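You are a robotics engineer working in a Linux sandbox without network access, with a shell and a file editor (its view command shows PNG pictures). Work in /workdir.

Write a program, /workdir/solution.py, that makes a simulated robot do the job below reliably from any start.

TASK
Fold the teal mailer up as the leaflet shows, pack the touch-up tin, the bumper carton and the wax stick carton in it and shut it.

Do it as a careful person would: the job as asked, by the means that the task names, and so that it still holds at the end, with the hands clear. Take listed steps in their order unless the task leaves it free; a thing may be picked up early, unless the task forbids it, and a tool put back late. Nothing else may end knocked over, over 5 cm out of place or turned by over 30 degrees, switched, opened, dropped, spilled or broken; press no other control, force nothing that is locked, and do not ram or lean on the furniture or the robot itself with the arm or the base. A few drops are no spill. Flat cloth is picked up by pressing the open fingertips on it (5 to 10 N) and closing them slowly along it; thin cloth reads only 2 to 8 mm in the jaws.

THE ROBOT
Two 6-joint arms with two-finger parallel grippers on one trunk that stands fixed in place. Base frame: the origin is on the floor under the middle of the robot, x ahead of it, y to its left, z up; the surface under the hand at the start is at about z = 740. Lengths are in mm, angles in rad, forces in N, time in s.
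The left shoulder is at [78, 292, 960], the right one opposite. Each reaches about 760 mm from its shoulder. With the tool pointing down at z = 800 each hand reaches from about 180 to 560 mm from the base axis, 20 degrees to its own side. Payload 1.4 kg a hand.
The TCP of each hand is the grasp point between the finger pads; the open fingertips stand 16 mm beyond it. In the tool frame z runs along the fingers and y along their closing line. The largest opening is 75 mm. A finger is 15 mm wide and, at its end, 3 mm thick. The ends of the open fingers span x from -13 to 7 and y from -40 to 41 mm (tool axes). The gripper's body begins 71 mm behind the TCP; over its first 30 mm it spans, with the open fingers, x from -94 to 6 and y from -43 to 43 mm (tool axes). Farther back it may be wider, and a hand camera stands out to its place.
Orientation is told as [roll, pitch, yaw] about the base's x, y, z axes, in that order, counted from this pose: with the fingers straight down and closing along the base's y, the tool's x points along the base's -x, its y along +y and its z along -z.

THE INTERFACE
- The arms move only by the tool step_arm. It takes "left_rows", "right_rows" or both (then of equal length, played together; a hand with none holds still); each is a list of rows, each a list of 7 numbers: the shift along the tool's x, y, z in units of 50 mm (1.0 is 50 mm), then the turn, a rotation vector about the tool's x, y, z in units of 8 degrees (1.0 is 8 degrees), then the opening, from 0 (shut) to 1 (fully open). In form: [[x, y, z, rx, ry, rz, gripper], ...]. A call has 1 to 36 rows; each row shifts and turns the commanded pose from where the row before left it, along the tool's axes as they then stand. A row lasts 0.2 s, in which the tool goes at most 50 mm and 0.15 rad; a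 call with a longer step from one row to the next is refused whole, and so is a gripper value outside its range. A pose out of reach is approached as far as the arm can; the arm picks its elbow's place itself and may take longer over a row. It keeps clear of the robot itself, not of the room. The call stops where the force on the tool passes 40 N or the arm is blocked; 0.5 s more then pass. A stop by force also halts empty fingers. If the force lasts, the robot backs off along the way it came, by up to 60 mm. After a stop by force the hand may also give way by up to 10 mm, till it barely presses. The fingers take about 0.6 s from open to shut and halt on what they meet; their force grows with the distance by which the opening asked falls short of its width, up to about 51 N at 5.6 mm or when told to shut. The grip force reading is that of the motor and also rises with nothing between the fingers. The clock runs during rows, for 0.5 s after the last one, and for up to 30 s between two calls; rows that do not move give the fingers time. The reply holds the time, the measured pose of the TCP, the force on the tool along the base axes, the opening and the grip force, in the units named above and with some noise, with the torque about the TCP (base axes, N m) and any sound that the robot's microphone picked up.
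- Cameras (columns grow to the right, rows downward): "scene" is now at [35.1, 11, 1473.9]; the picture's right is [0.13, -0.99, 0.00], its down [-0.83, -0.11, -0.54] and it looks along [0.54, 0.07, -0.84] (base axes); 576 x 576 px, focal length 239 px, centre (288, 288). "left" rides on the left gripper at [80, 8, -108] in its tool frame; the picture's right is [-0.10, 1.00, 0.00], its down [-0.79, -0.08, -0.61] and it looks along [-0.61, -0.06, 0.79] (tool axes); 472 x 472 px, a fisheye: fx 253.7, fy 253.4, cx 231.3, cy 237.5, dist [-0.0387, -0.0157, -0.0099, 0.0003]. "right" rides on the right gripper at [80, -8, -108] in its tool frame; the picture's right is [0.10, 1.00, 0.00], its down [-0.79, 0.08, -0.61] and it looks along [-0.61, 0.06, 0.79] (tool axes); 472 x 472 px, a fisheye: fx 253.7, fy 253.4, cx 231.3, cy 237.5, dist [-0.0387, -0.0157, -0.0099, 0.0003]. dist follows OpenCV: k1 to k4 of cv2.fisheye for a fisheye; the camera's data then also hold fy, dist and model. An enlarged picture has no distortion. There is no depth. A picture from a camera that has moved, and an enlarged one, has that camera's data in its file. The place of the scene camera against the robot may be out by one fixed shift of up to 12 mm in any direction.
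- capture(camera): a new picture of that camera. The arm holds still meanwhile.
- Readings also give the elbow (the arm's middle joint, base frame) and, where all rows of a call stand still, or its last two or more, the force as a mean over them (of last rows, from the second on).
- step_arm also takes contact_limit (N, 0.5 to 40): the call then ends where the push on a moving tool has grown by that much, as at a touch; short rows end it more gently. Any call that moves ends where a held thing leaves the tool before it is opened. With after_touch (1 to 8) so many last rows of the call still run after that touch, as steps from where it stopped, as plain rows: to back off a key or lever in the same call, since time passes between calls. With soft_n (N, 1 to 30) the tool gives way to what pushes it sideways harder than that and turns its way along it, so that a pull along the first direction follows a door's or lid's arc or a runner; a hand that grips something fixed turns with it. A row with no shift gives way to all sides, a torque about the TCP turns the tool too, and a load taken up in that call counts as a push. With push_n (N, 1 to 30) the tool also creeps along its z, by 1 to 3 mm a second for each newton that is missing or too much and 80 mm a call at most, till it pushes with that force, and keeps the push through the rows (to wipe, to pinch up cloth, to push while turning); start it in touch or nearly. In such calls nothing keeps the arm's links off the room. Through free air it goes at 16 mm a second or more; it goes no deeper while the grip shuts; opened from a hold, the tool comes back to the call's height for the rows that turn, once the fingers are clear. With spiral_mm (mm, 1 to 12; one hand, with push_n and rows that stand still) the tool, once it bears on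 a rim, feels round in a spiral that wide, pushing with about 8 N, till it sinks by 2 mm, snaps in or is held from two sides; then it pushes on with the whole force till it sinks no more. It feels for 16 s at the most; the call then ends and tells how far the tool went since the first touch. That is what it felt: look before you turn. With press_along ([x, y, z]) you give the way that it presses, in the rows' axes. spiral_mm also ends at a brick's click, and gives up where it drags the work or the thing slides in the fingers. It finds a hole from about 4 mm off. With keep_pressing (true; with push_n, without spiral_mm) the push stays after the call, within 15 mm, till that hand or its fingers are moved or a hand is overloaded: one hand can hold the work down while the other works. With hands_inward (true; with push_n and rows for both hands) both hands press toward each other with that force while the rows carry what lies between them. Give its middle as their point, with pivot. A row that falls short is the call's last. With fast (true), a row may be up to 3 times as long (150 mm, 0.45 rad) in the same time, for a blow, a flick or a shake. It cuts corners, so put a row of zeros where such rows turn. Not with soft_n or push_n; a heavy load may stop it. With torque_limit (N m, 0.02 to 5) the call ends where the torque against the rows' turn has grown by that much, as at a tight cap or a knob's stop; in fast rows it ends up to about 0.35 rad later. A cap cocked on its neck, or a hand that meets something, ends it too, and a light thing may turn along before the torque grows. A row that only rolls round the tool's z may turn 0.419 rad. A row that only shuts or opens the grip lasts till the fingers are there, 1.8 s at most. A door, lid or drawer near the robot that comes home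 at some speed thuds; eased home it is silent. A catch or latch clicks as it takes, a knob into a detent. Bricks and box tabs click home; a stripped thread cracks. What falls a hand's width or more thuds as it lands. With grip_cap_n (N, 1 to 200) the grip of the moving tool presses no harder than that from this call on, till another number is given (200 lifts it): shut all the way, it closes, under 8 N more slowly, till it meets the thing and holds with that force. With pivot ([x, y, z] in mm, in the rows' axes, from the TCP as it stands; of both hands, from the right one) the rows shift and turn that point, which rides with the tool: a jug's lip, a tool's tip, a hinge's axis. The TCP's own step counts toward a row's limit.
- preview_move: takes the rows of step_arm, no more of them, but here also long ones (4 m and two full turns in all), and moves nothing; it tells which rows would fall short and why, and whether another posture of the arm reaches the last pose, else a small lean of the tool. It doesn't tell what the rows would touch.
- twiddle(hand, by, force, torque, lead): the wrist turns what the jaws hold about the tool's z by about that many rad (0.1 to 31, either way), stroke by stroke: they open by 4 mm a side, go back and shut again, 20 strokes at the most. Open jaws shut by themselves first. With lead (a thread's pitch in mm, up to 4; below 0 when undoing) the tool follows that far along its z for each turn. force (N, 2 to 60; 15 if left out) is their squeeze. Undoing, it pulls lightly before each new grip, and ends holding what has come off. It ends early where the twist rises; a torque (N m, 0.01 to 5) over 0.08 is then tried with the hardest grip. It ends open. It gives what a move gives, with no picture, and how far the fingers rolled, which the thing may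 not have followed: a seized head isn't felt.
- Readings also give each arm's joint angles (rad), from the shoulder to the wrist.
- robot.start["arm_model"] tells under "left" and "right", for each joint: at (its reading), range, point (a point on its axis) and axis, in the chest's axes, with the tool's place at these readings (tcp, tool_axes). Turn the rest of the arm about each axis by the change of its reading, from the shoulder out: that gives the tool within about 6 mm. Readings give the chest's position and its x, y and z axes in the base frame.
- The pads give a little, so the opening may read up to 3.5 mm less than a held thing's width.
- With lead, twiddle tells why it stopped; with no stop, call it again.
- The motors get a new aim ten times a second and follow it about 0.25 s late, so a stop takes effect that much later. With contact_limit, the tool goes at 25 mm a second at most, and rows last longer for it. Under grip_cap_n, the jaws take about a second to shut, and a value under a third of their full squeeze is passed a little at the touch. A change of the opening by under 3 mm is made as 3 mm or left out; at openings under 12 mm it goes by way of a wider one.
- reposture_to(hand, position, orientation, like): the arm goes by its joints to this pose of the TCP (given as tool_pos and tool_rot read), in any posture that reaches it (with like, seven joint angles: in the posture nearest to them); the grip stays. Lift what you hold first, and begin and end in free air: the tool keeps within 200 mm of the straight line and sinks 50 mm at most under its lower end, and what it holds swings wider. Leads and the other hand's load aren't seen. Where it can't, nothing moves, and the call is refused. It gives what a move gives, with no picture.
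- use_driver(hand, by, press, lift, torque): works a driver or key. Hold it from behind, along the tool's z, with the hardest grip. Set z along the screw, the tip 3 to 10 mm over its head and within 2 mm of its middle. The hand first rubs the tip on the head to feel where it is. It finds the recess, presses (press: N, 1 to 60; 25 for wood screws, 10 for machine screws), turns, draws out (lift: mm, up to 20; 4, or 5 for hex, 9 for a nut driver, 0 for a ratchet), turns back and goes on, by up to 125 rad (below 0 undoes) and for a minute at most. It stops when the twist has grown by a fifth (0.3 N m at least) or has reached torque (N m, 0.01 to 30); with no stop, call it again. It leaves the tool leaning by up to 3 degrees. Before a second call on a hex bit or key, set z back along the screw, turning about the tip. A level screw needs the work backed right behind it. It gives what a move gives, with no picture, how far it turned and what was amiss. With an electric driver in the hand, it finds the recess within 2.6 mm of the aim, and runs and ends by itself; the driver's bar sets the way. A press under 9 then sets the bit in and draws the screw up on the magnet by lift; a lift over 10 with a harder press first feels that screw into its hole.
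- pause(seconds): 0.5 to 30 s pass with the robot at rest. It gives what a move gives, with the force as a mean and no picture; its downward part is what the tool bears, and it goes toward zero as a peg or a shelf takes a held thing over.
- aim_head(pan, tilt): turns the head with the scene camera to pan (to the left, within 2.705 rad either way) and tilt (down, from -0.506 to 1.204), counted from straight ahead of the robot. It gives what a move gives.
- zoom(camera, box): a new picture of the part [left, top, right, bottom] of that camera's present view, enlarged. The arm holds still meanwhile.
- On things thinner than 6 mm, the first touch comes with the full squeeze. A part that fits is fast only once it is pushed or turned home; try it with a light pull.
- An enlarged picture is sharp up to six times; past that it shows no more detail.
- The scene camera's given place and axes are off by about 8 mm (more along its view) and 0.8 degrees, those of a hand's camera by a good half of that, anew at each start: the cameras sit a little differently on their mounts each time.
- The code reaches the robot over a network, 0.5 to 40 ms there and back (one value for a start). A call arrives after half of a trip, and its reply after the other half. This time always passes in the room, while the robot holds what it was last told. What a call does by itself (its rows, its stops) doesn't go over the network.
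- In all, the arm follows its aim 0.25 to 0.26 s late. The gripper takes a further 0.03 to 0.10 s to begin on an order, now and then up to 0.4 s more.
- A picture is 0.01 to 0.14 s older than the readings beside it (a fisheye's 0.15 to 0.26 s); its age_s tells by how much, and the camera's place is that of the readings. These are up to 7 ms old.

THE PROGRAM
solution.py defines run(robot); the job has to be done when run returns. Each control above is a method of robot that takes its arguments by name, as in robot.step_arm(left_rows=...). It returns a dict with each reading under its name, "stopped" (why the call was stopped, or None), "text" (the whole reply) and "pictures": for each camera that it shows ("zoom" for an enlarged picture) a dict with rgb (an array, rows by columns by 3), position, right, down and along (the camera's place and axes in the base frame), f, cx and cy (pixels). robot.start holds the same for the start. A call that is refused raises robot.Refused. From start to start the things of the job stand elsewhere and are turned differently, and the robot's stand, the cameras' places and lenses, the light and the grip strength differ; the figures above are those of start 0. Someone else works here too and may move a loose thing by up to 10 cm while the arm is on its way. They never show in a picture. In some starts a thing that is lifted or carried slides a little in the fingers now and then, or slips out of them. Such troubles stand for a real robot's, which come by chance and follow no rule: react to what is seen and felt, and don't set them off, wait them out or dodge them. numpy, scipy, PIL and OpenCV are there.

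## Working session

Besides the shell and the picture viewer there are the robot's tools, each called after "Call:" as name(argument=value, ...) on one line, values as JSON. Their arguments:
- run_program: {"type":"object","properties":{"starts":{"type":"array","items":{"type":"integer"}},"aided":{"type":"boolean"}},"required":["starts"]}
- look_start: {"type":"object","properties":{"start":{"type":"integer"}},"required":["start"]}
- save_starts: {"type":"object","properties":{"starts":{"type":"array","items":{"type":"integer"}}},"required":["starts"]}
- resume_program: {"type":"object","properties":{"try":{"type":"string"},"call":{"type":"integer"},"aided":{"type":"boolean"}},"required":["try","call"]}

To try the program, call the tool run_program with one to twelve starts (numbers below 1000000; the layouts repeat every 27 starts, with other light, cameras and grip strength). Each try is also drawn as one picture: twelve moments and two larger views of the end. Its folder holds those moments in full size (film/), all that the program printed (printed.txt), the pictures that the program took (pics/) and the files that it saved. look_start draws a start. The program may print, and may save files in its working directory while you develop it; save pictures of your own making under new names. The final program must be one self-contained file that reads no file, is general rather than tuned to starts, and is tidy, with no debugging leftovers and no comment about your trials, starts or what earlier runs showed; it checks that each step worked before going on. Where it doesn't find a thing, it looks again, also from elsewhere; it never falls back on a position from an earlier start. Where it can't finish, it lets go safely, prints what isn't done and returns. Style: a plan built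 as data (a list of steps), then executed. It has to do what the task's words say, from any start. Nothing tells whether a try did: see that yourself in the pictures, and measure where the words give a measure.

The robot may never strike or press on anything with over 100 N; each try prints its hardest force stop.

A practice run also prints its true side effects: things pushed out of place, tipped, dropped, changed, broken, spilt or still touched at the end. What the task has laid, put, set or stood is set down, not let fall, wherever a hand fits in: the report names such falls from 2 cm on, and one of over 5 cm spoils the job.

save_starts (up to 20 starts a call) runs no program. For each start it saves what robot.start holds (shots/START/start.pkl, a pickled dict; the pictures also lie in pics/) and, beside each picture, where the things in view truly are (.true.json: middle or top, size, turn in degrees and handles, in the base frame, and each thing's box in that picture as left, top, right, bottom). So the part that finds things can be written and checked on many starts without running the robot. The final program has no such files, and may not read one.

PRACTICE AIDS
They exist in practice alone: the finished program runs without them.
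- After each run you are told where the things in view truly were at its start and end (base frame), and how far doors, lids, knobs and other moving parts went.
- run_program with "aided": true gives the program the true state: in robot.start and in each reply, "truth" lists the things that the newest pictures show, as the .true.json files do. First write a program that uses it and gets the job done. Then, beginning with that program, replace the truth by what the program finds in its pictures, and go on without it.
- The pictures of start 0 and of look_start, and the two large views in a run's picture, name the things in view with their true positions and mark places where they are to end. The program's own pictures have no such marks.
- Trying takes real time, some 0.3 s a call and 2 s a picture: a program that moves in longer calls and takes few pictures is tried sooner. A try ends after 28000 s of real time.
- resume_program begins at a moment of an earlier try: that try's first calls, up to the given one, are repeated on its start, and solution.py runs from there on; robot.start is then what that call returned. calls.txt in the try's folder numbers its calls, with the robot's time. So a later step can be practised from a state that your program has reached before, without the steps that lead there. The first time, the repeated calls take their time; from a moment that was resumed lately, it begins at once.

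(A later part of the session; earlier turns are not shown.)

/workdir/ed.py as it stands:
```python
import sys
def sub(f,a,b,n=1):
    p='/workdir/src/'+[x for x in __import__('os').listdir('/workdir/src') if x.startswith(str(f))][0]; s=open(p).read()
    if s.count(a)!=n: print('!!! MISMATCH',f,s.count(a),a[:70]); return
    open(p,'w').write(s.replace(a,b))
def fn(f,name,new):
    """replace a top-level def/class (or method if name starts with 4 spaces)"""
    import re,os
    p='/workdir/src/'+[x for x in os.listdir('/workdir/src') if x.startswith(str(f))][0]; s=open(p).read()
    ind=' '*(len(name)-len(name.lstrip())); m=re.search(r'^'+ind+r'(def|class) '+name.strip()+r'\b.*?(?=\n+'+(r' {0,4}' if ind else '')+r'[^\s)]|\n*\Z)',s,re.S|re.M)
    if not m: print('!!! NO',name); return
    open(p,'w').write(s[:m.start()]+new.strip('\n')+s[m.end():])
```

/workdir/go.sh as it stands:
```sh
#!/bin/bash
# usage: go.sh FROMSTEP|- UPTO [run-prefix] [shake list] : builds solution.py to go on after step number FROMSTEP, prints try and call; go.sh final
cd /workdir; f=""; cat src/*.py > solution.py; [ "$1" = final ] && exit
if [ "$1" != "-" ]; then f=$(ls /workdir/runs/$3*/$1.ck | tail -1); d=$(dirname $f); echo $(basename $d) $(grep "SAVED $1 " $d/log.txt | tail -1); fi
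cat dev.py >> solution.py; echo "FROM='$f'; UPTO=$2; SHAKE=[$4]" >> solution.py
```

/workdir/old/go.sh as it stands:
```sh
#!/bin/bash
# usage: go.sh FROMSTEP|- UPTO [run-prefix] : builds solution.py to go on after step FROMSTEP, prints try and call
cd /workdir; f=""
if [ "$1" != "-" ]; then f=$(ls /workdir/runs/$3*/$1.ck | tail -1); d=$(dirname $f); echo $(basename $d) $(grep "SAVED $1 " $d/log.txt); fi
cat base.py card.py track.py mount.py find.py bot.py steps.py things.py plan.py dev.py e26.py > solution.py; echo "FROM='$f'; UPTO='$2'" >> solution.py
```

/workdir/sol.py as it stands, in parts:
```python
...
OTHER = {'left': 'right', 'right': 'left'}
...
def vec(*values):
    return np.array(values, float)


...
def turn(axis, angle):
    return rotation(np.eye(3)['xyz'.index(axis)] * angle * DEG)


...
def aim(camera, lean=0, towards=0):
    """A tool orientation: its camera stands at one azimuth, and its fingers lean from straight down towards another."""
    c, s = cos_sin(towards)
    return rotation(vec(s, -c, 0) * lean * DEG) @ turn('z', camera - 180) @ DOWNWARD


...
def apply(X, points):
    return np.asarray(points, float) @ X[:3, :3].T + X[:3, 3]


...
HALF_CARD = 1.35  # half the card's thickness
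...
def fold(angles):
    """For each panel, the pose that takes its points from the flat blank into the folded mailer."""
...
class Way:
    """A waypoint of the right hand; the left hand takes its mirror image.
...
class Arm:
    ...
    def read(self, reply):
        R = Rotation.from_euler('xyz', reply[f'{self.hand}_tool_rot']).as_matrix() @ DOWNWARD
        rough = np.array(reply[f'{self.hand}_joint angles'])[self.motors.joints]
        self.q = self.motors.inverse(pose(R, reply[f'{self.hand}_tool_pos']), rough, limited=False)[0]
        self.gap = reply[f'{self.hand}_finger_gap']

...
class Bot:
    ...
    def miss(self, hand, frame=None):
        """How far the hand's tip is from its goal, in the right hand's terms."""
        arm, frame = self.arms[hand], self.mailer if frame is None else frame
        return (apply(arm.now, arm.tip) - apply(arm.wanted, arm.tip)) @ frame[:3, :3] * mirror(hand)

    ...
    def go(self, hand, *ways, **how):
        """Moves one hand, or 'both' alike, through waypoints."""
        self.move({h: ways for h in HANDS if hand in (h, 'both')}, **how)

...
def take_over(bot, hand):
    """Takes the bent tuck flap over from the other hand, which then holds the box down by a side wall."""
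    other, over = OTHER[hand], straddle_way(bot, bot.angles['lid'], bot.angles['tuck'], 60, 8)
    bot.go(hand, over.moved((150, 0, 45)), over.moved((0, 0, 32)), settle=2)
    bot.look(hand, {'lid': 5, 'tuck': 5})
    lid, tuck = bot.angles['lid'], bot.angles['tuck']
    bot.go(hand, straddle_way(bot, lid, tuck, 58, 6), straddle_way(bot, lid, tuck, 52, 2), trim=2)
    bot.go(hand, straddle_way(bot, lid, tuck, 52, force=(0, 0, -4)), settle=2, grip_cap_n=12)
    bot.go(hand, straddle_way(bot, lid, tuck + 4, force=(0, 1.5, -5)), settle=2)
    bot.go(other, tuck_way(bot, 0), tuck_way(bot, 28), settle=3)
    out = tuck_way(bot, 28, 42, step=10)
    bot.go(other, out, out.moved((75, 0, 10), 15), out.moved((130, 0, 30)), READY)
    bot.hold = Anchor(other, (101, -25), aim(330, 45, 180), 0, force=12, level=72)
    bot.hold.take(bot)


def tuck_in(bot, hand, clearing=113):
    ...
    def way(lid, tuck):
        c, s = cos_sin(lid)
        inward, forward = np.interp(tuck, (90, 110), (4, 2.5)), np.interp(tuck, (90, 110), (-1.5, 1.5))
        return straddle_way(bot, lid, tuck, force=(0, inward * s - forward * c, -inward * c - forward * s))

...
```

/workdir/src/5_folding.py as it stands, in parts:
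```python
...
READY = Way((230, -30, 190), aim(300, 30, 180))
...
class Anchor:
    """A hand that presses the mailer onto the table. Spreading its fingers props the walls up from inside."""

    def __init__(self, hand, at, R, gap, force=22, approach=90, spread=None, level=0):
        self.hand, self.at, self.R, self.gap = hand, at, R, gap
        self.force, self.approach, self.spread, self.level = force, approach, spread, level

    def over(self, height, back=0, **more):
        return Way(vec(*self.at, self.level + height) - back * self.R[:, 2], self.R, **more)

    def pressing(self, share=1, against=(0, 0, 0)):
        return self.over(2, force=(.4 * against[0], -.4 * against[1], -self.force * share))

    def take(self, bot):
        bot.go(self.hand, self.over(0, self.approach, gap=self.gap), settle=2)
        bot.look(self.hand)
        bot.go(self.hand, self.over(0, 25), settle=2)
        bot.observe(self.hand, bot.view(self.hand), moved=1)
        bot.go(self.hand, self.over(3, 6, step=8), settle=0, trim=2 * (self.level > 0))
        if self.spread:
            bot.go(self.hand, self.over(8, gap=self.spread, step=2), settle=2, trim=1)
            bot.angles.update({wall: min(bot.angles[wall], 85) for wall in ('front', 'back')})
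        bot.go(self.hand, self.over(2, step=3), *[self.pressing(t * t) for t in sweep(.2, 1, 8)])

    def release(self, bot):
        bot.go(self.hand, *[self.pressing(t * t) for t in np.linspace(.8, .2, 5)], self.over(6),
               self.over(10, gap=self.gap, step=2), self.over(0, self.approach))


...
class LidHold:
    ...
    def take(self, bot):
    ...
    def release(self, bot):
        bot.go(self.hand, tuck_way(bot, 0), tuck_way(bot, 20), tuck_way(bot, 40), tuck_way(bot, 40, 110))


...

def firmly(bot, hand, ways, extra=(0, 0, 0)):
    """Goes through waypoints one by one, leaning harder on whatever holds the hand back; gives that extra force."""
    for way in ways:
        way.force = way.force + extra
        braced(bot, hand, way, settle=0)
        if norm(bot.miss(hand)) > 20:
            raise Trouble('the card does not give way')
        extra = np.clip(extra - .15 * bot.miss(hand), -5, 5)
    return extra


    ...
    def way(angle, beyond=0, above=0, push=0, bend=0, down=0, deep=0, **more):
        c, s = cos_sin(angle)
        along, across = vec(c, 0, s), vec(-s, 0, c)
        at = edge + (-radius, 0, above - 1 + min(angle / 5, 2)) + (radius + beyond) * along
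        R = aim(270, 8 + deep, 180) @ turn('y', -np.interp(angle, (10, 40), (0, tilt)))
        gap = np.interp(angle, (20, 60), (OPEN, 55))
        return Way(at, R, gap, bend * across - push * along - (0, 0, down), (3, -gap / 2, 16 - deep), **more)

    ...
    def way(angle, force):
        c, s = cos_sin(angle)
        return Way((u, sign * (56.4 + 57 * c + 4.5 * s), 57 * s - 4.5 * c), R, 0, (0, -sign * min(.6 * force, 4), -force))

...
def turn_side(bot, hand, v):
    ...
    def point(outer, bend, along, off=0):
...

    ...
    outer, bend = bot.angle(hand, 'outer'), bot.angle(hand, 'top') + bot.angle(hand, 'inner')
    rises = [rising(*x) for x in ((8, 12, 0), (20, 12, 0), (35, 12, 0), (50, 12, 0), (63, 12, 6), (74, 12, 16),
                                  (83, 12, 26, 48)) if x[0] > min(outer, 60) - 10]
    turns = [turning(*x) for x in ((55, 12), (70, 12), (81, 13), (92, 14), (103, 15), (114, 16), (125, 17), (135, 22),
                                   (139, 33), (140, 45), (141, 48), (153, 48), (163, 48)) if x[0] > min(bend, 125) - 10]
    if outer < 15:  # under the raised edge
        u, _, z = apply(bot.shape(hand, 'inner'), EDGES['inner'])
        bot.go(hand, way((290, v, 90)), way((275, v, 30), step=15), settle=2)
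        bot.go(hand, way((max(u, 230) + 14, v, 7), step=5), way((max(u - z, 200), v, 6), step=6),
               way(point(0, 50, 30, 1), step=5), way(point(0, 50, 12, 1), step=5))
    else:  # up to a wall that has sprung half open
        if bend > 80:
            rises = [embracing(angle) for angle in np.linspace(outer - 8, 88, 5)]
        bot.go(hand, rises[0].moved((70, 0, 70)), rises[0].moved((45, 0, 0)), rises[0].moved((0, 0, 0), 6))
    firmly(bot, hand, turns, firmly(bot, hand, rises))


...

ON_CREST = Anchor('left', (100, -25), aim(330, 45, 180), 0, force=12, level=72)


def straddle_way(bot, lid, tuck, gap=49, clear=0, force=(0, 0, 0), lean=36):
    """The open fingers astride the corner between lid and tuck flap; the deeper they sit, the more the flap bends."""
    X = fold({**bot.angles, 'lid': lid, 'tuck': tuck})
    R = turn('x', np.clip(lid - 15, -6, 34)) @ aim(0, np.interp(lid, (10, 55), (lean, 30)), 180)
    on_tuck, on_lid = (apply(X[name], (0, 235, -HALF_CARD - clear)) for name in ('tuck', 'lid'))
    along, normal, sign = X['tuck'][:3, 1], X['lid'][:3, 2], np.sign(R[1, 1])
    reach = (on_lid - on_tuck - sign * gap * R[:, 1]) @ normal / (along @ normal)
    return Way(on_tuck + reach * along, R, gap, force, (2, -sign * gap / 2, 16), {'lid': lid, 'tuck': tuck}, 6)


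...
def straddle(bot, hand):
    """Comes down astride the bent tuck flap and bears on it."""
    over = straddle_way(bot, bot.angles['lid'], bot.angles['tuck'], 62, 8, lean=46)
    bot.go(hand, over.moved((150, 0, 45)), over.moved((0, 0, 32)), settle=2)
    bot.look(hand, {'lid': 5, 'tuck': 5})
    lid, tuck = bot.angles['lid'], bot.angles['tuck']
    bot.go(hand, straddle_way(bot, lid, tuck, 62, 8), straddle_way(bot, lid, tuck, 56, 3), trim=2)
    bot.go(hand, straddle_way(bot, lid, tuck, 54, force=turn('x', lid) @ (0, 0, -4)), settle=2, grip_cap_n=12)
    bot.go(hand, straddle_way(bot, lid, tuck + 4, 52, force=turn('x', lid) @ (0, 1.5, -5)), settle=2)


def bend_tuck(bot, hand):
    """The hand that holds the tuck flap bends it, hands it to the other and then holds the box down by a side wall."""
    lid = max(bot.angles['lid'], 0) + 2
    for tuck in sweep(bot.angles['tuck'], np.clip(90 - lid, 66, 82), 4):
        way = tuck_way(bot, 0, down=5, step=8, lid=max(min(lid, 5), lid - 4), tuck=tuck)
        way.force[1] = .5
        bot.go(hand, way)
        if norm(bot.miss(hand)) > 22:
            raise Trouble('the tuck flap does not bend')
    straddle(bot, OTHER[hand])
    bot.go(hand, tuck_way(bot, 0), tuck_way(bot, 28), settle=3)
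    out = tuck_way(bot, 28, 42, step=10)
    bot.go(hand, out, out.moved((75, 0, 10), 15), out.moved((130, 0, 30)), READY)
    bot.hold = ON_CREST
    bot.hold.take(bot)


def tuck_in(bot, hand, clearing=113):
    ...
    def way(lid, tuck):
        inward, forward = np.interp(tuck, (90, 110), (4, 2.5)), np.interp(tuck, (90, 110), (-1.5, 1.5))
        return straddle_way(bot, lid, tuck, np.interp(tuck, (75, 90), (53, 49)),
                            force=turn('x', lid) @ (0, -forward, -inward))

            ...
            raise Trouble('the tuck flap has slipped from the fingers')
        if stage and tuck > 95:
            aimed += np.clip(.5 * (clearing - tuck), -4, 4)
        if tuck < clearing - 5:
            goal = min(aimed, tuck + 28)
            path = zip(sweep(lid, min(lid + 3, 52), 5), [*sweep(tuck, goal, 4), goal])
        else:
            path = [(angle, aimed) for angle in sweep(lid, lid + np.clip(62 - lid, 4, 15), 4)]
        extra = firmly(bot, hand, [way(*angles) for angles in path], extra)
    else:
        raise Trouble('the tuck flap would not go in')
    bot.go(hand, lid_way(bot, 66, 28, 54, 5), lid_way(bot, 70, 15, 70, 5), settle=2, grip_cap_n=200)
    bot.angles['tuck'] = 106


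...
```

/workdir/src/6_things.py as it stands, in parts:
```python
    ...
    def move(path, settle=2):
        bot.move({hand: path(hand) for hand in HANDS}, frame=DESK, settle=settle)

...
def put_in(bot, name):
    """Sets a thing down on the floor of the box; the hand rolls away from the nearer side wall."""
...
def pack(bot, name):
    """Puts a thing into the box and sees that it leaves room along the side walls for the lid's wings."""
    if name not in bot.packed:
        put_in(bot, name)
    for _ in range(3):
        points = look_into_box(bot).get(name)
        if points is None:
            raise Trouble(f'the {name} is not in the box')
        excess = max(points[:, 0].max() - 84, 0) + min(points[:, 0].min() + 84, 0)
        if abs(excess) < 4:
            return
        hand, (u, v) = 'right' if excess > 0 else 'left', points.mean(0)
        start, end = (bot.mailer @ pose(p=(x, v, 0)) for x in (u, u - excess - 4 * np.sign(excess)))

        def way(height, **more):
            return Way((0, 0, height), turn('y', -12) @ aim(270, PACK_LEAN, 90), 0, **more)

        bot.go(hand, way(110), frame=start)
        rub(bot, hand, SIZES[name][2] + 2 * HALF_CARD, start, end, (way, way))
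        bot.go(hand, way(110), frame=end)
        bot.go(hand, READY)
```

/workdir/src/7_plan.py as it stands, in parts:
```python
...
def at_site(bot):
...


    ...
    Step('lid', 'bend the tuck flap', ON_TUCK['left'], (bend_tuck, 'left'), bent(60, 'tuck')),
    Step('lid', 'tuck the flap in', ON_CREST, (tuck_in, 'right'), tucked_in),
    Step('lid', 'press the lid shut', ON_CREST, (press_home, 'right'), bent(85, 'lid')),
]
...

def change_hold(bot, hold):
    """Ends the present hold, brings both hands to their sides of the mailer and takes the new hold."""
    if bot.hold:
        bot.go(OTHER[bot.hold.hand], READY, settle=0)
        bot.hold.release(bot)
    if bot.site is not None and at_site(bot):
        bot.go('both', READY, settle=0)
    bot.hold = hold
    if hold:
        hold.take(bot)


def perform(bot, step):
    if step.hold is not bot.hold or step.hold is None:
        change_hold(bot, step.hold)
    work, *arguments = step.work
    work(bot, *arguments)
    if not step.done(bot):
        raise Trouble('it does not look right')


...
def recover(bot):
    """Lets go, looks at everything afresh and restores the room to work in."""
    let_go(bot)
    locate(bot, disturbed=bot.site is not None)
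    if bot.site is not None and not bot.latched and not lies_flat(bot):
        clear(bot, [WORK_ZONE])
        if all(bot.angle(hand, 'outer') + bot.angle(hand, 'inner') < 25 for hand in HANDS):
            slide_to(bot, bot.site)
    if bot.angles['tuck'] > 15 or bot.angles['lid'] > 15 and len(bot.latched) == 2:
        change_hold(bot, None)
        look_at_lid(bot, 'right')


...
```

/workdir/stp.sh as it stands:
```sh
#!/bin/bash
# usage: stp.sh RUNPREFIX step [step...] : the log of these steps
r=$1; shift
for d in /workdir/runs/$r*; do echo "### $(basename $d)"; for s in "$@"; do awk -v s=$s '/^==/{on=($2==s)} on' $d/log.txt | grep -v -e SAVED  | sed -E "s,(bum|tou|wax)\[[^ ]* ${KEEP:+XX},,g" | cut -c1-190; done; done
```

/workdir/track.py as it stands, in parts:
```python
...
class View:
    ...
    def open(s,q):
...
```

```bash
cd /workdir; cp -r src /tmp/src_117; cat > /tmp/e1.py <<'E'
import sys; sys.path.insert(0,'/workdir')
from ed import *
fn(5,'braced','''
def change_hold(bot, hold):
    """Ends the present hold, brings both hands to their sides of the mailer and takes the new hold."""
    if bot.hold:
        bot.go(OTHER[bot.hold.hand], READY, settle=0)
        bot.hold.release(bot)
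    if bot.site is not None and at_site(bot):
        bot.go('both', READY, settle=0)
    bot.hold = hold
    if hold:
        hold.take(bot)


def braced(bot, hand, *ways, **how):
    """Moves a hand while the one that holds the mailer down, if any, pushes back against it."""
    holding = {bot.hold.hand: [bot.hold.pressing(against=way.force) for way in ways]} if bot.hold else {}
    bot.move({hand: ways, **holding}, **how)
''')
s=open('/workdir/src/7_plan.py').read()
a=s.index('def change_hold'); b=s.index('def perform')
open('/workdir/src/7_plan.py','w').write(s[:a]+s[b:])
sub(7,"if step.hold is not bot.hold or step.hold is None:","if step.hold is not bot.hold:")
sub(7,"'tuck the flap in', ON_CREST","'tuck the flap in', None")
sub(7,"'press the lid shut', ON_CREST","'press the lid shut', None")
sub(7,"""    if bot.angles['tuck'] > 15 or bot.angles['lid'] > 15 and len(bot.latched) == 2:
        change_hold(bot, None)
""","""    change_hold(bot, None)
    if bot.angles['tuck'] > 15 or bot.angles['lid'] > 15 and len(bot.latched) == 2:
""")
sub(6,"""    if name not in bot.packed:
        put_in(bot, name)""","""    change_hold(bot, None)
    if name not in bot.packed:
        put_in(bot, name)""")
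sub(5,"""ON_CREST = Anchor('left', (100, -25), aim(330, 45, 180), 0, force=12, level=72)


""","")
sub(5,"approach=90, spread=None, level=0):","approach=90, spread=None):")
sub(5,"self.force, self.approach, self.spread, self.level = force, approach, spread, level","self.force, self.approach, self.spread = force, approach, spread")
sub(5,"vec(*self.at, self.level + height)","vec(*self.at, height)")
sub(5,"self.over(3, 6, step=8), settle=0, trim=2 * (self.level > 0))","self.over(3, 6, step=8), settle=0)")
fn(5,'straddle_way','''
def straddle_way(bot, lid, tuck, clear=0, force=(0, 0, 0), lean=36):
    """The open fingers astride the corner between lid and tuck flap; the deeper they sit, the more the flap bends."""
    X, gap = fold({**bot.angles, 'lid': lid, 'tuck': tuck})['tuck'], np.interp(tuck, (90, 105), (57, 49)) + clear
    R = turn('x', np.clip(lid - 15, -6, 34)) @ aim(0, np.interp(lid, (10, 55), (lean, 30)), 180)
    return Way(apply(X, (0, 283, -HALF_CARD - clear)), R, gap, force, (2, -np.sign(R[1, 1]) * gap / 2, 16),
               {'lid': lid, 'tuck': tuck}, 6)
''')
sub(5,"bot.angles['tuck'], 62, 8, lean=46)","bot.angles['tuck'], 8, lean=46)")
sub(5,"straddle_way(bot, lid, tuck, 62, 8), straddle_way(bot, lid, tuck, 56, 3)","straddle_way(bot, lid, tuck, 8), straddle_way(bot, lid, tuck, 3)")
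sub(5,"straddle_way(bot, lid, tuck, 54, force","straddle_way(bot, lid, tuck, force")
sub(5,"tuck + 4, 52, force","tuck + 4, force")
sub(5,"""straddle_way(bot, lid, tuck, np.interp(tuck, (75, 90), (53, 49)),
                            force=""","straddle_way(bot, lid, tuck, force=")
sub(5,"""    bot.hold = ON_CREST
    bot.hold.take(bot)
""","""    bot.hold = None
""")
sub(5,"bends it, hands it to the other and then holds the box down by a side wall.","bends it and hands it to the other.")
sub(5,"""        bot.go(hand, way((max(u, 230) + 14, v, 7), step=5), way((max(u - z, 200), v, 6), step=6),
               way(point(0, 50, 30, 1), step=5), way(point(0, 50, 12, 1), step=5))""","""        bot.go(hand, way((max(u, 230) + 16, v, 12), step=5), trim=2)
        bot.go(hand, way((max(u, 230) + 6, v, 7), step=5), way((max(u - z, 200), v, 6), step=6),
               way(point(0, 50, 30, 1), step=5), way(point(0, 50, 12, 1), step=5))""")
E
python3 /tmp/e1.py; ./stp.sh 117_start5[246] 26 27 28 | cut -c1-170 | head -120
```

```text
### 117_start52
== 26 bend the tuck flap
[517] bend_tuck:6 lid=6 m[417,1]-90 tuck=13 | l [52,37,191] e[2,-11,-3] g2
[518] bend_tuck:6 m[417,1]-90t1 tuck=37 | l [52,38,189] e[2,-6,-2] g2
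[519] bend_tuck:6 lid=4 m[418,0]-90t2 tuck=61 | l [52,40,185] e[2,-1,-2] g2
[520] bend_tuck:6 lid=3 m[418,0]-90t1 tuck=82 | l [52,37,180] e[2,-2,-2] g2
[521] straddle:3 | r [-1,2,223] e[-1,-1,-4] g62
[522] see r straddle:4 111 0.99  [ 2.9  1.1 -0.5] back:89/90 lid:3/2 tuck:82/82
[524] straddle:6 m[418,0]-90 | r [-1,4,190] e[-1,1,0] g56
[525] straddle:7  | r [0,4,188] e[0,2,1] g53
[526] straddle:8  | r [2,7,186] e[2,3,3] g53
[527] bend_tuck:10 tuck=90 | l [52,37,180] e[2,-1,-1] g28
[529] bend_tuck:12 lw=95 tuck=92 | l [231,-31,188] e[1,-1,-2] g28
[530] take:1 | l [163,-27,133] e[-1,-2,-3] g0
[531] see l take:2 150 0.58 REJECTED [0. 0. 0.] tuck:86/93
[532] see l take:2 159 0.6  [1.8 3.7 0.3] tuck:86/93
[533] take:3 tuck=93 | l [118,-28,86] e[1,-3,-4] g0
[534] see l take:4 190 0.71  [-1.2 -1.6  0.2] tuck:86/93
[537] take:5  | l [103,-27,79] e[-1,-2,0] g0
[538] take:9 lo=90 lid=2 tuck=94 | l [101,-27,71] e[1,-2,-3] g0
== 27 tuck the flap in
[539] see r tuck_in:11 120 0.94  [-2.5 -1.3  1.5] back:89/90 lid:2/2 tuck:94/94
[540] tuck_in:24 lid=5 tuck=106 | r [0,4,166] e[0,-3,-7] g50
[541] tuck_in:24 tuck=110 | r [-1,4,164] e[-1,-3,-5] g50
[542] tuck_in:24 tuck=111 | r [-1,3,163] e[-1,-3,-2] g50
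[543] tuck_in:24  | r [-2,2,164] e[-2,-3,3] g50
[544] tuck_in:24  | r [-1,2,163] e[-1,-2,2] g50
[545] see r tuck_in:11 108 0.9  [ 2.   0.5 -0.7] back:89/90 lid:6/6 tuck:110/111
[546] tuck_in:24 back=90 tuck=115 | r [1,-1,157] e[1,1,2] g50
[547] tuck_in:24 lid=10 | r [2,-8,153] e[2,-1,2] g48
[548] tuck_in:24 lid=11 | r [1,-10,151] e[1,2,5] g48
[549] tuck_in:24 lid=15 | r [1,-16,146] e[1,2,5] g48
[550] see r tuck_in:11 130 0.88  [1.4 1.5 0.3] back:89/91 lid:16/15 tuck:114/115
[551] tuck_in:24  | r [3,-13,146] e[3,2,2] g48
[552] tuck_in:24 lid=19 | r [2,-20,141] e[2,0,2] g48
[553] tuck_in:24 lid=23 | r [1,-24,136] e[1,0,2] g48
[554] tuck_in:24 lid=27 | r [2,-29,130] e[2,-1,2] g48
[555] see r tuck_in:11 122 0.98  [0.2 0.7 0.2] back:89/91 lid:28/27 tuck:114/115
[556] tuck_in:24 lid=30 | r [2,-31,127] e[2,-1,0] g48
[557] tuck_in:24 lid=34 | r [1,-34,121] e[1,-1,0] g48
[558] tuck_in:24 lid=38 | r [1,-38,114] e[1,-2,-1] g48
[559] tuck_in:24 lid=42 | r [1,-40,108] e[1,-1,-1] g48
[560] see r tuck_in:11 117 0.66  [ 0.7 -0.2  0.5] back:89/91 lid:43/42 tuck:114/115
[561] tuck_in:24 lid=47 | r [2,-43,101] e[2,-1,-1] g48
[562] tuck_in:24 lid=51 m[419,0]-90 | r [1,-44,94] e[1,0,-2] g48
[563] tuck_in:24 lid=54 m[419,0]-89 | r [1,-44,90] e[1,0,0] g48
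[564] tuck_in:24 lid=58 | r [0,-44,85] e[0,2,1] g48
[565] see r tuck_in:11 146 0.51  [-0.4 -0.6  1.9] back:89/89 lid:56/58 tuck:115/115
[566] tuck_in:24  | r [0,-43,86] e[0,3,0] g48
[567] tuck_in:24 lid=61 | r [0,-44,84] e[0,2,0] g48
[568] tuck_in:24 lid=62 | r [-1,-45,82] e[-1,1,0] g48
[569] tuck_in:24 lid=64 | r [-2,-45,79] e[-2,1,-1] g48
[570] see r tuck_in:11 167 0.59  [ 0.   0.2 -0.8] back:89/89 lid:63/64 tuck:114/115
[571] tuck_in:27 lid=80 tuck=98 | r [1,-12,85] e[1,-5,-11] g70
== 28 press the lid shut
[572] press_home:7 front=89 lid=87 tuck=93 | r [2,-15,77] e[2,-6,-12] g70
[573] press_home:7 lid=91 tuck=88 | r [1,-18,71] e[1,-7,-9] g70
[574] press_home:7  | r [1,-17,70] e[1,-5,-2] g69
[575] press_home:7  | r [1,-18,70] e[1,-6,0] g69
[577] press_home:9  | r [1,-11,128] e[1,0,-5] g70
[578] change_hold:3  | r [233,-25,186] e[3,5,-4] g70
[579] release:1  | l [165,-24,134] e[1,1,-2] g0
[580] change_hold:6  | r [233,-29,187] e[3,1,-3] g70
[582] look_at_lid:2  | r [176,-45,146] e[1,0,-4] g50
rescan
[584] see r look_at_lid:6 317 0.79  [ 0.2 -0.6 -0.6] back:89/91 lid:89/92 tuck:86/88
[585] withdraw:8  | l [292,375,282] e[2,0,0] g0
[586] withdraw:6  | r [176,368,142] e[2,1,-3] g74
[587] withdraw:8  | r [253,357,221] e[1,1,-2] g74
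[588] let_go:14  | l [432,209,210] e[2,-1,0] g0
[590] let_go:14  | r [431,210,210] e[1,0,0] g74
FINAL ok lid~89 lt=82 lw=95 lid=92 rt=81 rw=98 tuck=88
### 117_start54
== 26 bend the tuck flap
[526] bend_tuck:6 lid=6 m[401,-4]-90t1 tuck=14 | l [53,40,195] e[3,-10,0] g2
[527] bend_tuck:6 m[401,-4]-91t4 tuck=39 | l [53,42,193] e[3,-3,1] g2
[528] bend_tuck:6 lid=5 m[401,-4]-90t5 tuck=63 | l [52,43,187] e[2,2,-1] g2
[529] bend_tuck:6 lid=3 m[402,-5]-90t4 tuck=84 | l [53,40,181] e[3,0,-1] g2
[530] straddle:3 m[402,-5]-90t3 | r [-2,1,224] e[-2,-2,-4] g62
[531] see r straddle:4 106 0.95  [ 1.2  0.4 -1.9] back:89/90 lid:-0/3 tuck:84/84
[532] straddle:6 lid=2 | r [0,8,190] e[0,-1,0] g56
[533] straddle:7 | r [1,9,189] e[1,1,1] g53
[534] straddle:8 tuck=85 | r [2,12,187] e[2,2,3] g53
[535] bend_tuck:10 m[406,-6]-90t1 tuck=90 | l [49,45,186] e[-1,1,5] g28
[537] bend_tuck:12 m[407,-7]-90 tuck=91 | l [230,-32,188] e[0,-2,-2] g28
[538] take:1  | l [164,-26,133] e[0,-1,-3] g0
[539] see l take:2 145 0.7  [ 2.  -1.1  0.4] tuck:88/92
[540] take:3  | l [118,-27,87] e[0,-2,-3] g0
[541] see l take:4 128 0.7  [ 0.1 -0.   0.5] tuck:88/92
[544] take:5 tuck=92 | l [105,-24,79] e[1,1,0] g0
[545] take:9 lo=90 | l [100,-25,71] e[0,0,-3] g0
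== 27 tuck the flap in
[546] see r tuck_in:11 117 0.94  [-3.  -3.4  0.8] back:89/89 lid:2/2 tuck:92/93
[547] tuck_in:24 lid=5 tuck=105 | r [0,3,167] e[0,-5,-8] g50
[548] tuck_in:24 lid=6 tuck=109 | r [0,2,163] e[0,-6,-7] g50
[549] tuck_in:24 tuck=111 | r [-1,1,162] e[-1,-5,-4] g50
[550] tuck_in:24 lid=4 | r [-3,3,163] e[-3,-3,2] g50
[551] tuck_in:24  | r [-2,4,164] e[-2,-1,3] g50
[552] see r tuck_in:11 98 0.81  [ 1.6 -0.1 -1.6] back:89/90 lid:5/4 tuck:109/110
[553] tuck_in:24 tuck=112 | r [-1,3,160] e[-1,3,4] g50
[554] tuck_in:24 lid=6 tuck=115 | r [0,-2,155] e[0,4,2] g50
[555] tuck_in:24 lid=9 | r [0,-8,150] e[0,3,2] g50
[556] tuck_in:24 lid=10 | r [0,-10,149] e[0,5,6] g50
[557] see r tuck_in:11 80 0.86  [1.9 0.6 0.4] back:89/91 lid:12/10 tuck:113/115
[558] tuck_in:24 | r [3,-8,148] e[3,2,0] g51
[559] tuck_in:24  | r [1,-11,148] e[1,4,5] g50
[560] tuck_in:24 lid=14 | r [1,-17,144] e[1,3,5] g51
[561] tuck_in:24 lid=26 | r [1,-28,131] e[1,-4,-2] g48
[562] see r tuck_in:11 108 0.61  [-1.   4.9  0.8] back:89/91 lid:24/26 tuck:115/115
[563] tuck_in:24 back=91 lid=28 | r [0,-26,129] e[0,0,-4] g48
[564] tuck_in:24 lid=32 | r [0,-30,123] e[0,0,-4] g48
[565] tuck_in:24 lid=36 | r [0,-33,118] e[0,0,-3] g48
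[566] tuck_in:24 lid=39 | r [0,-36,113] e[0,1,-3] g48
[567] see r tuck_in:11 105 0.62  [ 1.9 -2.2  0.4] back:89/91 lid:41/39 tuck:114/115
[568] tuck_in:24 lid=44 | r [2,-41,105] e[2,0,-2] g48
[569] tuck_in:24 lid=47 | r [2,-43,100] e[2,0,-1] g48
[570] tuck_in:24 lid=49 | r [1,-44,95] e[1,0,1] g48
[571] tuck_in:24 lid=52 | r [1,-44,91] e[1,1,2] g48
[572] see r tuck_in:11 107 0.64  [-0.1  0.   0.8] back:89/91 lid:53/52 tuck:114/115
[573] tuck_in:24  | r [1,-44,92] e[1,1,2] g48
```

```bash
cd /workdir; ./go.sh 25 99 106_start47
```

```text
106_start47 SAVED 25 550
```

Call:
resume_program(try="106_start47", call=550, aided=true)

```text
start 47: the program ran to its end; ended at 1087 s after 66 calls; force stops 0; side effects: none; picture: runs/118_start47/film.png
truly, at the start (base frame, mm): teal mailer middle [279.0, -126.0, 741.0], turned -65.0 degrees; touch-up tin middle [456.0, 215.0, 751.0], turned -76.0 degrees; teal mailer inside top [283.0, -124.0, 743.0], turned -65.0 degrees; bumper carton middle [485.0, -425.0, 750.0], turned -151.0 degrees; wax stick carton middle [366.0, -481.0, 749.0], turned 103.0 degrees; teal mailer left back ear middle [308.0, 25.0, 741.0], turned to 0.0 degrees (shut 90.0, open 0.0); teal mailer left outer wall middle [221.0, -1.0, 741.0], turned to -0.0 degrees (shut 90.0, open 0.0); teal mailer left wall top middle [206.0, 34.0, 741.0], turned to 0.0 degrees (shut 90.0, open 0.0); teal mailer left inner wall middle [190.0, 67.0, 741.0], turned to 0.0 degrees (shut 90.0, open 0.0); teal mailer back wall middle [362.0, -88.0, 741.0], turned to -0.0 degrees (shut 90.0, open 0.0); teal mailer left lid wing middle [394.0, 56.0, 741.0], turned to 0.0 degrees (shut 90.0, open 0.0); teal mailer left front ear middle [145.0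, -50.0, 741.0], turned to -0.0 degrees (shut 90.0, open 0.0); teal mailer lid middle [443.0, -50.0, 741.0], turned to -0.0 degrees (shut 90.0, open 0.0); teal mailer front wall middle [197.0, -164.0, 741.0], turned to 0.0 degrees (shut 90.0, open 0.0); teal mailer right inner wall middle [368.0, -320.0, 741.0], turned to 0.0 degrees (shut 90.0, open 0.0); teal mailer right wall top middle [353.0, -286.0, 741.0], turned to 0.0 degrees (shut 90.0, open 0.0)
truly, at the end (base frame, mm): teal mailer middle [433.0, -1.0, 741.0], turned -91.0 degrees; touch-up tin middle [434.0, 53.0, 754.0], turned -63.0 degrees; teal mailer right wall top middle [430.0, -101.0, 811.0], turned to 80.4 degrees (shut 90.0, open 0.0); teal mailer right outer wall middle [430.0, -104.0, 776.0], turned to 89.7 degrees (shut 90.0, open 0.0); teal mailer left wall top middle [435.0, 99.0, 811.0], turned to 80.4 degrees (shut 90.0, open 0.0); teal mailer right inner wall middle [430.0, -97.0, 778.0], turned to 98.9 degrees (shut 90.0, open 0.0); teal mailer right lid wing middle [432.0, -89.0, 783.0], turned to 98.5 degrees (shut 90.0, open 0.0); teal mailer left outer wall middle [435.0, 103.0, 776.0], turned to 89.7 degrees (shut 90.0, open 0.0); teal mailer left inner wall middle [435.0, 95.0, 778.0], turned to 98.9 degrees (shut 90.0, open 0.0); teal mailer left lid wing middle [437.0, 88.0, 783.0], turned to 96.5 degrees (shut 90.0, open 0.0)
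truly, parts that move: teal mailer left back ear turns from 90 (shut) to 0 (open) degrees: 0 at the start, 0 to 0 on the way, 0 at the end; teal mailer left outer wall turns from 90 (shut) to 0 (open) degrees: -0 at the start, -0 to 89.7 on the way, 89.7 at the end; teal mailer left wall top turns from 90 (shut) to 0 (open) degrees: 0 at the start, 0 to 80.4 on the way, 80.4 at the end; teal mailer left inner wall turns from 90 (shut) to 0 (open) degrees: 0 at the start, 0 to 98.9 on the way, 98.9 at the end; teal mailer back wall turns from 90 (shut) to 0 (open) degrees: -0 at the start, -0 to 91.1 on the way, 90.9 at the end; teal mailer left lid wing turns from 90 (shut) to 0 (open) degrees: 0 at the start, 0 to 96.6 on the way, 96.5 at the end; teal mailer left front ear turns from 90 (shut) to 0 (open) degrees: -0 at the start, -0 to 89.5 on the way, 89.5 at the end; teal mailer lid turns from 90 (shut) to 0 (open) degrees: -0 at the start, -0.7 to 91.5 on the way, 91.5 at the end
```

```bash
cd /workdir; ./stp.sh 118 26 27 28 | cut -c1-150
```

```text
### 118_start47
== 26 bend the tuck flap
[551] bend_tuck:6 back=90 front=90 lbe=90 lfe=90 li=99 lo=90 lt=80 lw=97 lid=7 m[408,-3]-91 rbe=90 rfe=90 ri=99 ro=90 rt=80 rw=99 tuck=12 | l [53,37,1
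[552] bend_tuck:6 m[408,-3]-91t1 tuck=34 | l [53,36,189] e[3,-9,-3] g2
[553] bend_tuck:6 lid=5 m[409,-4]-91t2 tuck=59 | l [51,40,184] e[1,-2,-3] g2
[554] bend_tuck:6 lid=4 m[410,-4]-90t2 tuck=80 | l [52,37,180] e[2,-2,-2] g2
[555] straddle:3 lid=3 m[410,-4]-90t1 | r [-3,9,228] e[-3,-1,1] g65
[556] see r straddle:4 114 0.95  [ 1.7 -1.9 -0.2] back:89/90 lid:3/3 tuck:80/80
[558] straddle:6 m[410,-4]-90 | r [0,8,190] e[0,0,-1] g60
[559] straddle:7  | r [0,10,188] e[0,2,0] g57
[560] straddle:8  | r [1,10,187] e[1,3,2] g57
[561] bend_tuck:10 tuck=83 | l [52,36,183] e[2,-3,2] g28
[563] bend_tuck:12  | l [230,-30,190] e[0,0,0] g28
== 27 tuck the flap in
[564] see r tuck_in:10 151 0.57  [-1.2 -1.2  0.6] back:89/90 lid:4/3 tuck:83/84
[565] tuck_in:23 tuck=93 | r [0,8,179] e[0,5,1] g57
[566] tuck_in:23 lid=7 tuck=99 | r [0,1,171] e[0,-1,-1] g54
[567] tuck_in:23 back=90 lid=9 tuck=102 | r [-1,-5,165] e[-1,-8,-1] g51
[568] tuck_in:23 tuck=104 | r [0,-4,163] e[0,-7,2] g48
[569] tuck_in:23 tuck=106 | r [1,-3,162] e[1,-6,2] g49
[570] see r tuck_in:10 139 0.54  [0.4 0.6 0.4] back:89/91 lid:9/9 tuck:105/106
[571] tuck_in:23 lid=7 tuck=113 | r [0,1,160] e[0,5,1] g49
[572] tuck_in:23 lid=9 tuck=115 | r [0,0,157] e[0,3,1] g49
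[573] tuck_in:23 lid=11 | r [0,-4,155] e[0,-1,1] g49
[574] tuck_in:23  | r [0,-4,154] e[0,-1,3] g49
[575] tuck_in:23 lid=12 | r [0,-6,153] e[0,-2,2] g49
[576] see r tuck_in:10 128 0.6  [2.  1.4 0.1] back:89/91 lid:14/12 tuck:114/115
[577] tuck_in:23 lid=18 | r [2,-13,147] e[2,-3,1] g49
[578] tuck_in:23 lid=22 | r [2,-18,142] e[2,-3,1] g49
[579] tuck_in:23 lid=26 | r [2,-23,137] e[2,-3,0] g49
[580] tuck_in:23 lid=27 m[418,-4]-90 | r [1,-20,131] e[1,4,0] g49
[581] see r tuck_in:10 157 0.88  [ 0.5 -6.7 -1. ] back:89/91 lid:29/27 tuck:114/115
[582] tuck_in:23 lid=30 m[421,-3]-90 | r [1,-28,126] e[1,1,0] g49
[583] tuck_in:23 lid=33 m[424,-3]-90 | r [0,-28,121] e[0,3,1] g49
[584] tuck_in:23 lid=37 | r [0,-32,114] e[0,3,0] g49
[585] tuck_in:23 lid=41 | r [0,-36,108] e[0,2,0] g49
[586] see r tuck_in:10 123 0.8  [ 1.1 -3.7 -0.5] back:89/91 lid:41/41 tuck:114/115
[587] tuck_in:23 lid=43 | r [1,-40,103] e[1,-1,-2] g49
[588] tuck_in:23 lid=47 m[426,-3]-90 | r [1,-40,96] e[1,0,-3] g49
[589] tuck_in:23 lid=48 m[428,-2]-90 | r [-1,-39,95] e[-1,4,2] g49
[590] tuck_in:23 lid=50 m[430,-1]-90 | r [-2,-38,90] e[-2,6,5] g49
[591] see r tuck_in:10 111 0.32  [ 3.1 -5.5  1.6] back:89/91 lid:50/51 tuck:113/114
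[592] tuck_in:23 lid=56 m[431,0]-90 tuck=111 | r [2,-45,87] e[2,-2,-4] g49
[593] tuck_in:23 lid=58 m[434,0]-91 tuck=109 | r [0,-45,85] e[0,-2,-2] g49
[594] tuck_in:23 lid=60 m[437,1]-91 tuck=108 | r [-1,-43,82] e[-1,1,1] g49
[595] tuck_in:23 lid=63 m[440,2]-91 tuck=106 | r [-2,-42,79] e[-2,3,3] g49
[596] see r tuck_in:10 165 0.53  [ 2.9 -9.9  2.3] back:89/91 lid:61/63 tuck:107/106
[597] tuck_in:26 lid=78 m[435,0]-91 tuck=100 | r [1,-14,87] e[1,-7,-9] g70
== 28 press the lid shut
[598] press_home:7 lid=85 m[433,-1]-91 tuck=95 | r [2,-18,80] e[2,-9,-10] g70
[599] press_home:7 lid=91 tuck=88 | r [0,-20,72] e[0,-9,-9] g70
[600] press_home:7 | r [0,-19,71] e[0,-8,-2] g70
[601] press_home:7  | r [0,-20,70] e[0,-8,-1] g70
[603] press_home:9  | r [-1,-10,132] e[-1,0,-1] g70
[604] change_hold:6  | l [230,-31,190] e[0,-1,0] g28 | r [230,-26,190] e[0,4,0] g70
[606] look_at_lid:2  | r [173,-46,149] e[-2,-1,-1] g50
rescan
[608] see r look_at_lid:6 287 0.74  [-2.3  4.9 -0.2] back:89/91 lid:88/92 tuck:88/88
[609] withdraw:6  | l [232,390,192] e[1,0,1] g44
[610] withdraw:8  | l [287,390,288] e[1,0,3] g44
[611] withdraw:6  | r [170,364,151] e[-2,1,2] g74
[612] withdraw:8  | r [245,351,225] e[-3,2,-2] g74
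[613] let_go:14  | l [430,209,209] e[0,-1,-1] g44
[615] let_go:14  | r [429,210,210] e[-1,0,0] g74
FINAL ok lid~88 lt=80 lw=96 lid=92 rt=80 rw=98 tuck=88
```

```bash
cd /workdir; cat > /tmp/e2.py <<'E'
import sys; sys.path.insert(0,'/workdir')
from ed import *
sub(5,"def firmly(bot, hand, ways, extra=(0, 0, 0)):","def firmly(bot, hand, ways, extra=(0, 0, 0), most=(5, 5, 5)):")
sub(5,"np.clip(extra - .15 * bot.miss(hand), -5, 5)","np.clip(extra - .15 * bot.miss(hand), -vec(*most), most)")
sub(5,"[way(*angles) for angles in path], extra)","[way(*angles) for angles in path], extra, most=(1, 1, 5))  # or the box would slide")
E
python3 /tmp/e2.py; ./go.sh 25 99 106_start47
```

```text
106_start47 SAVED 25 550
```

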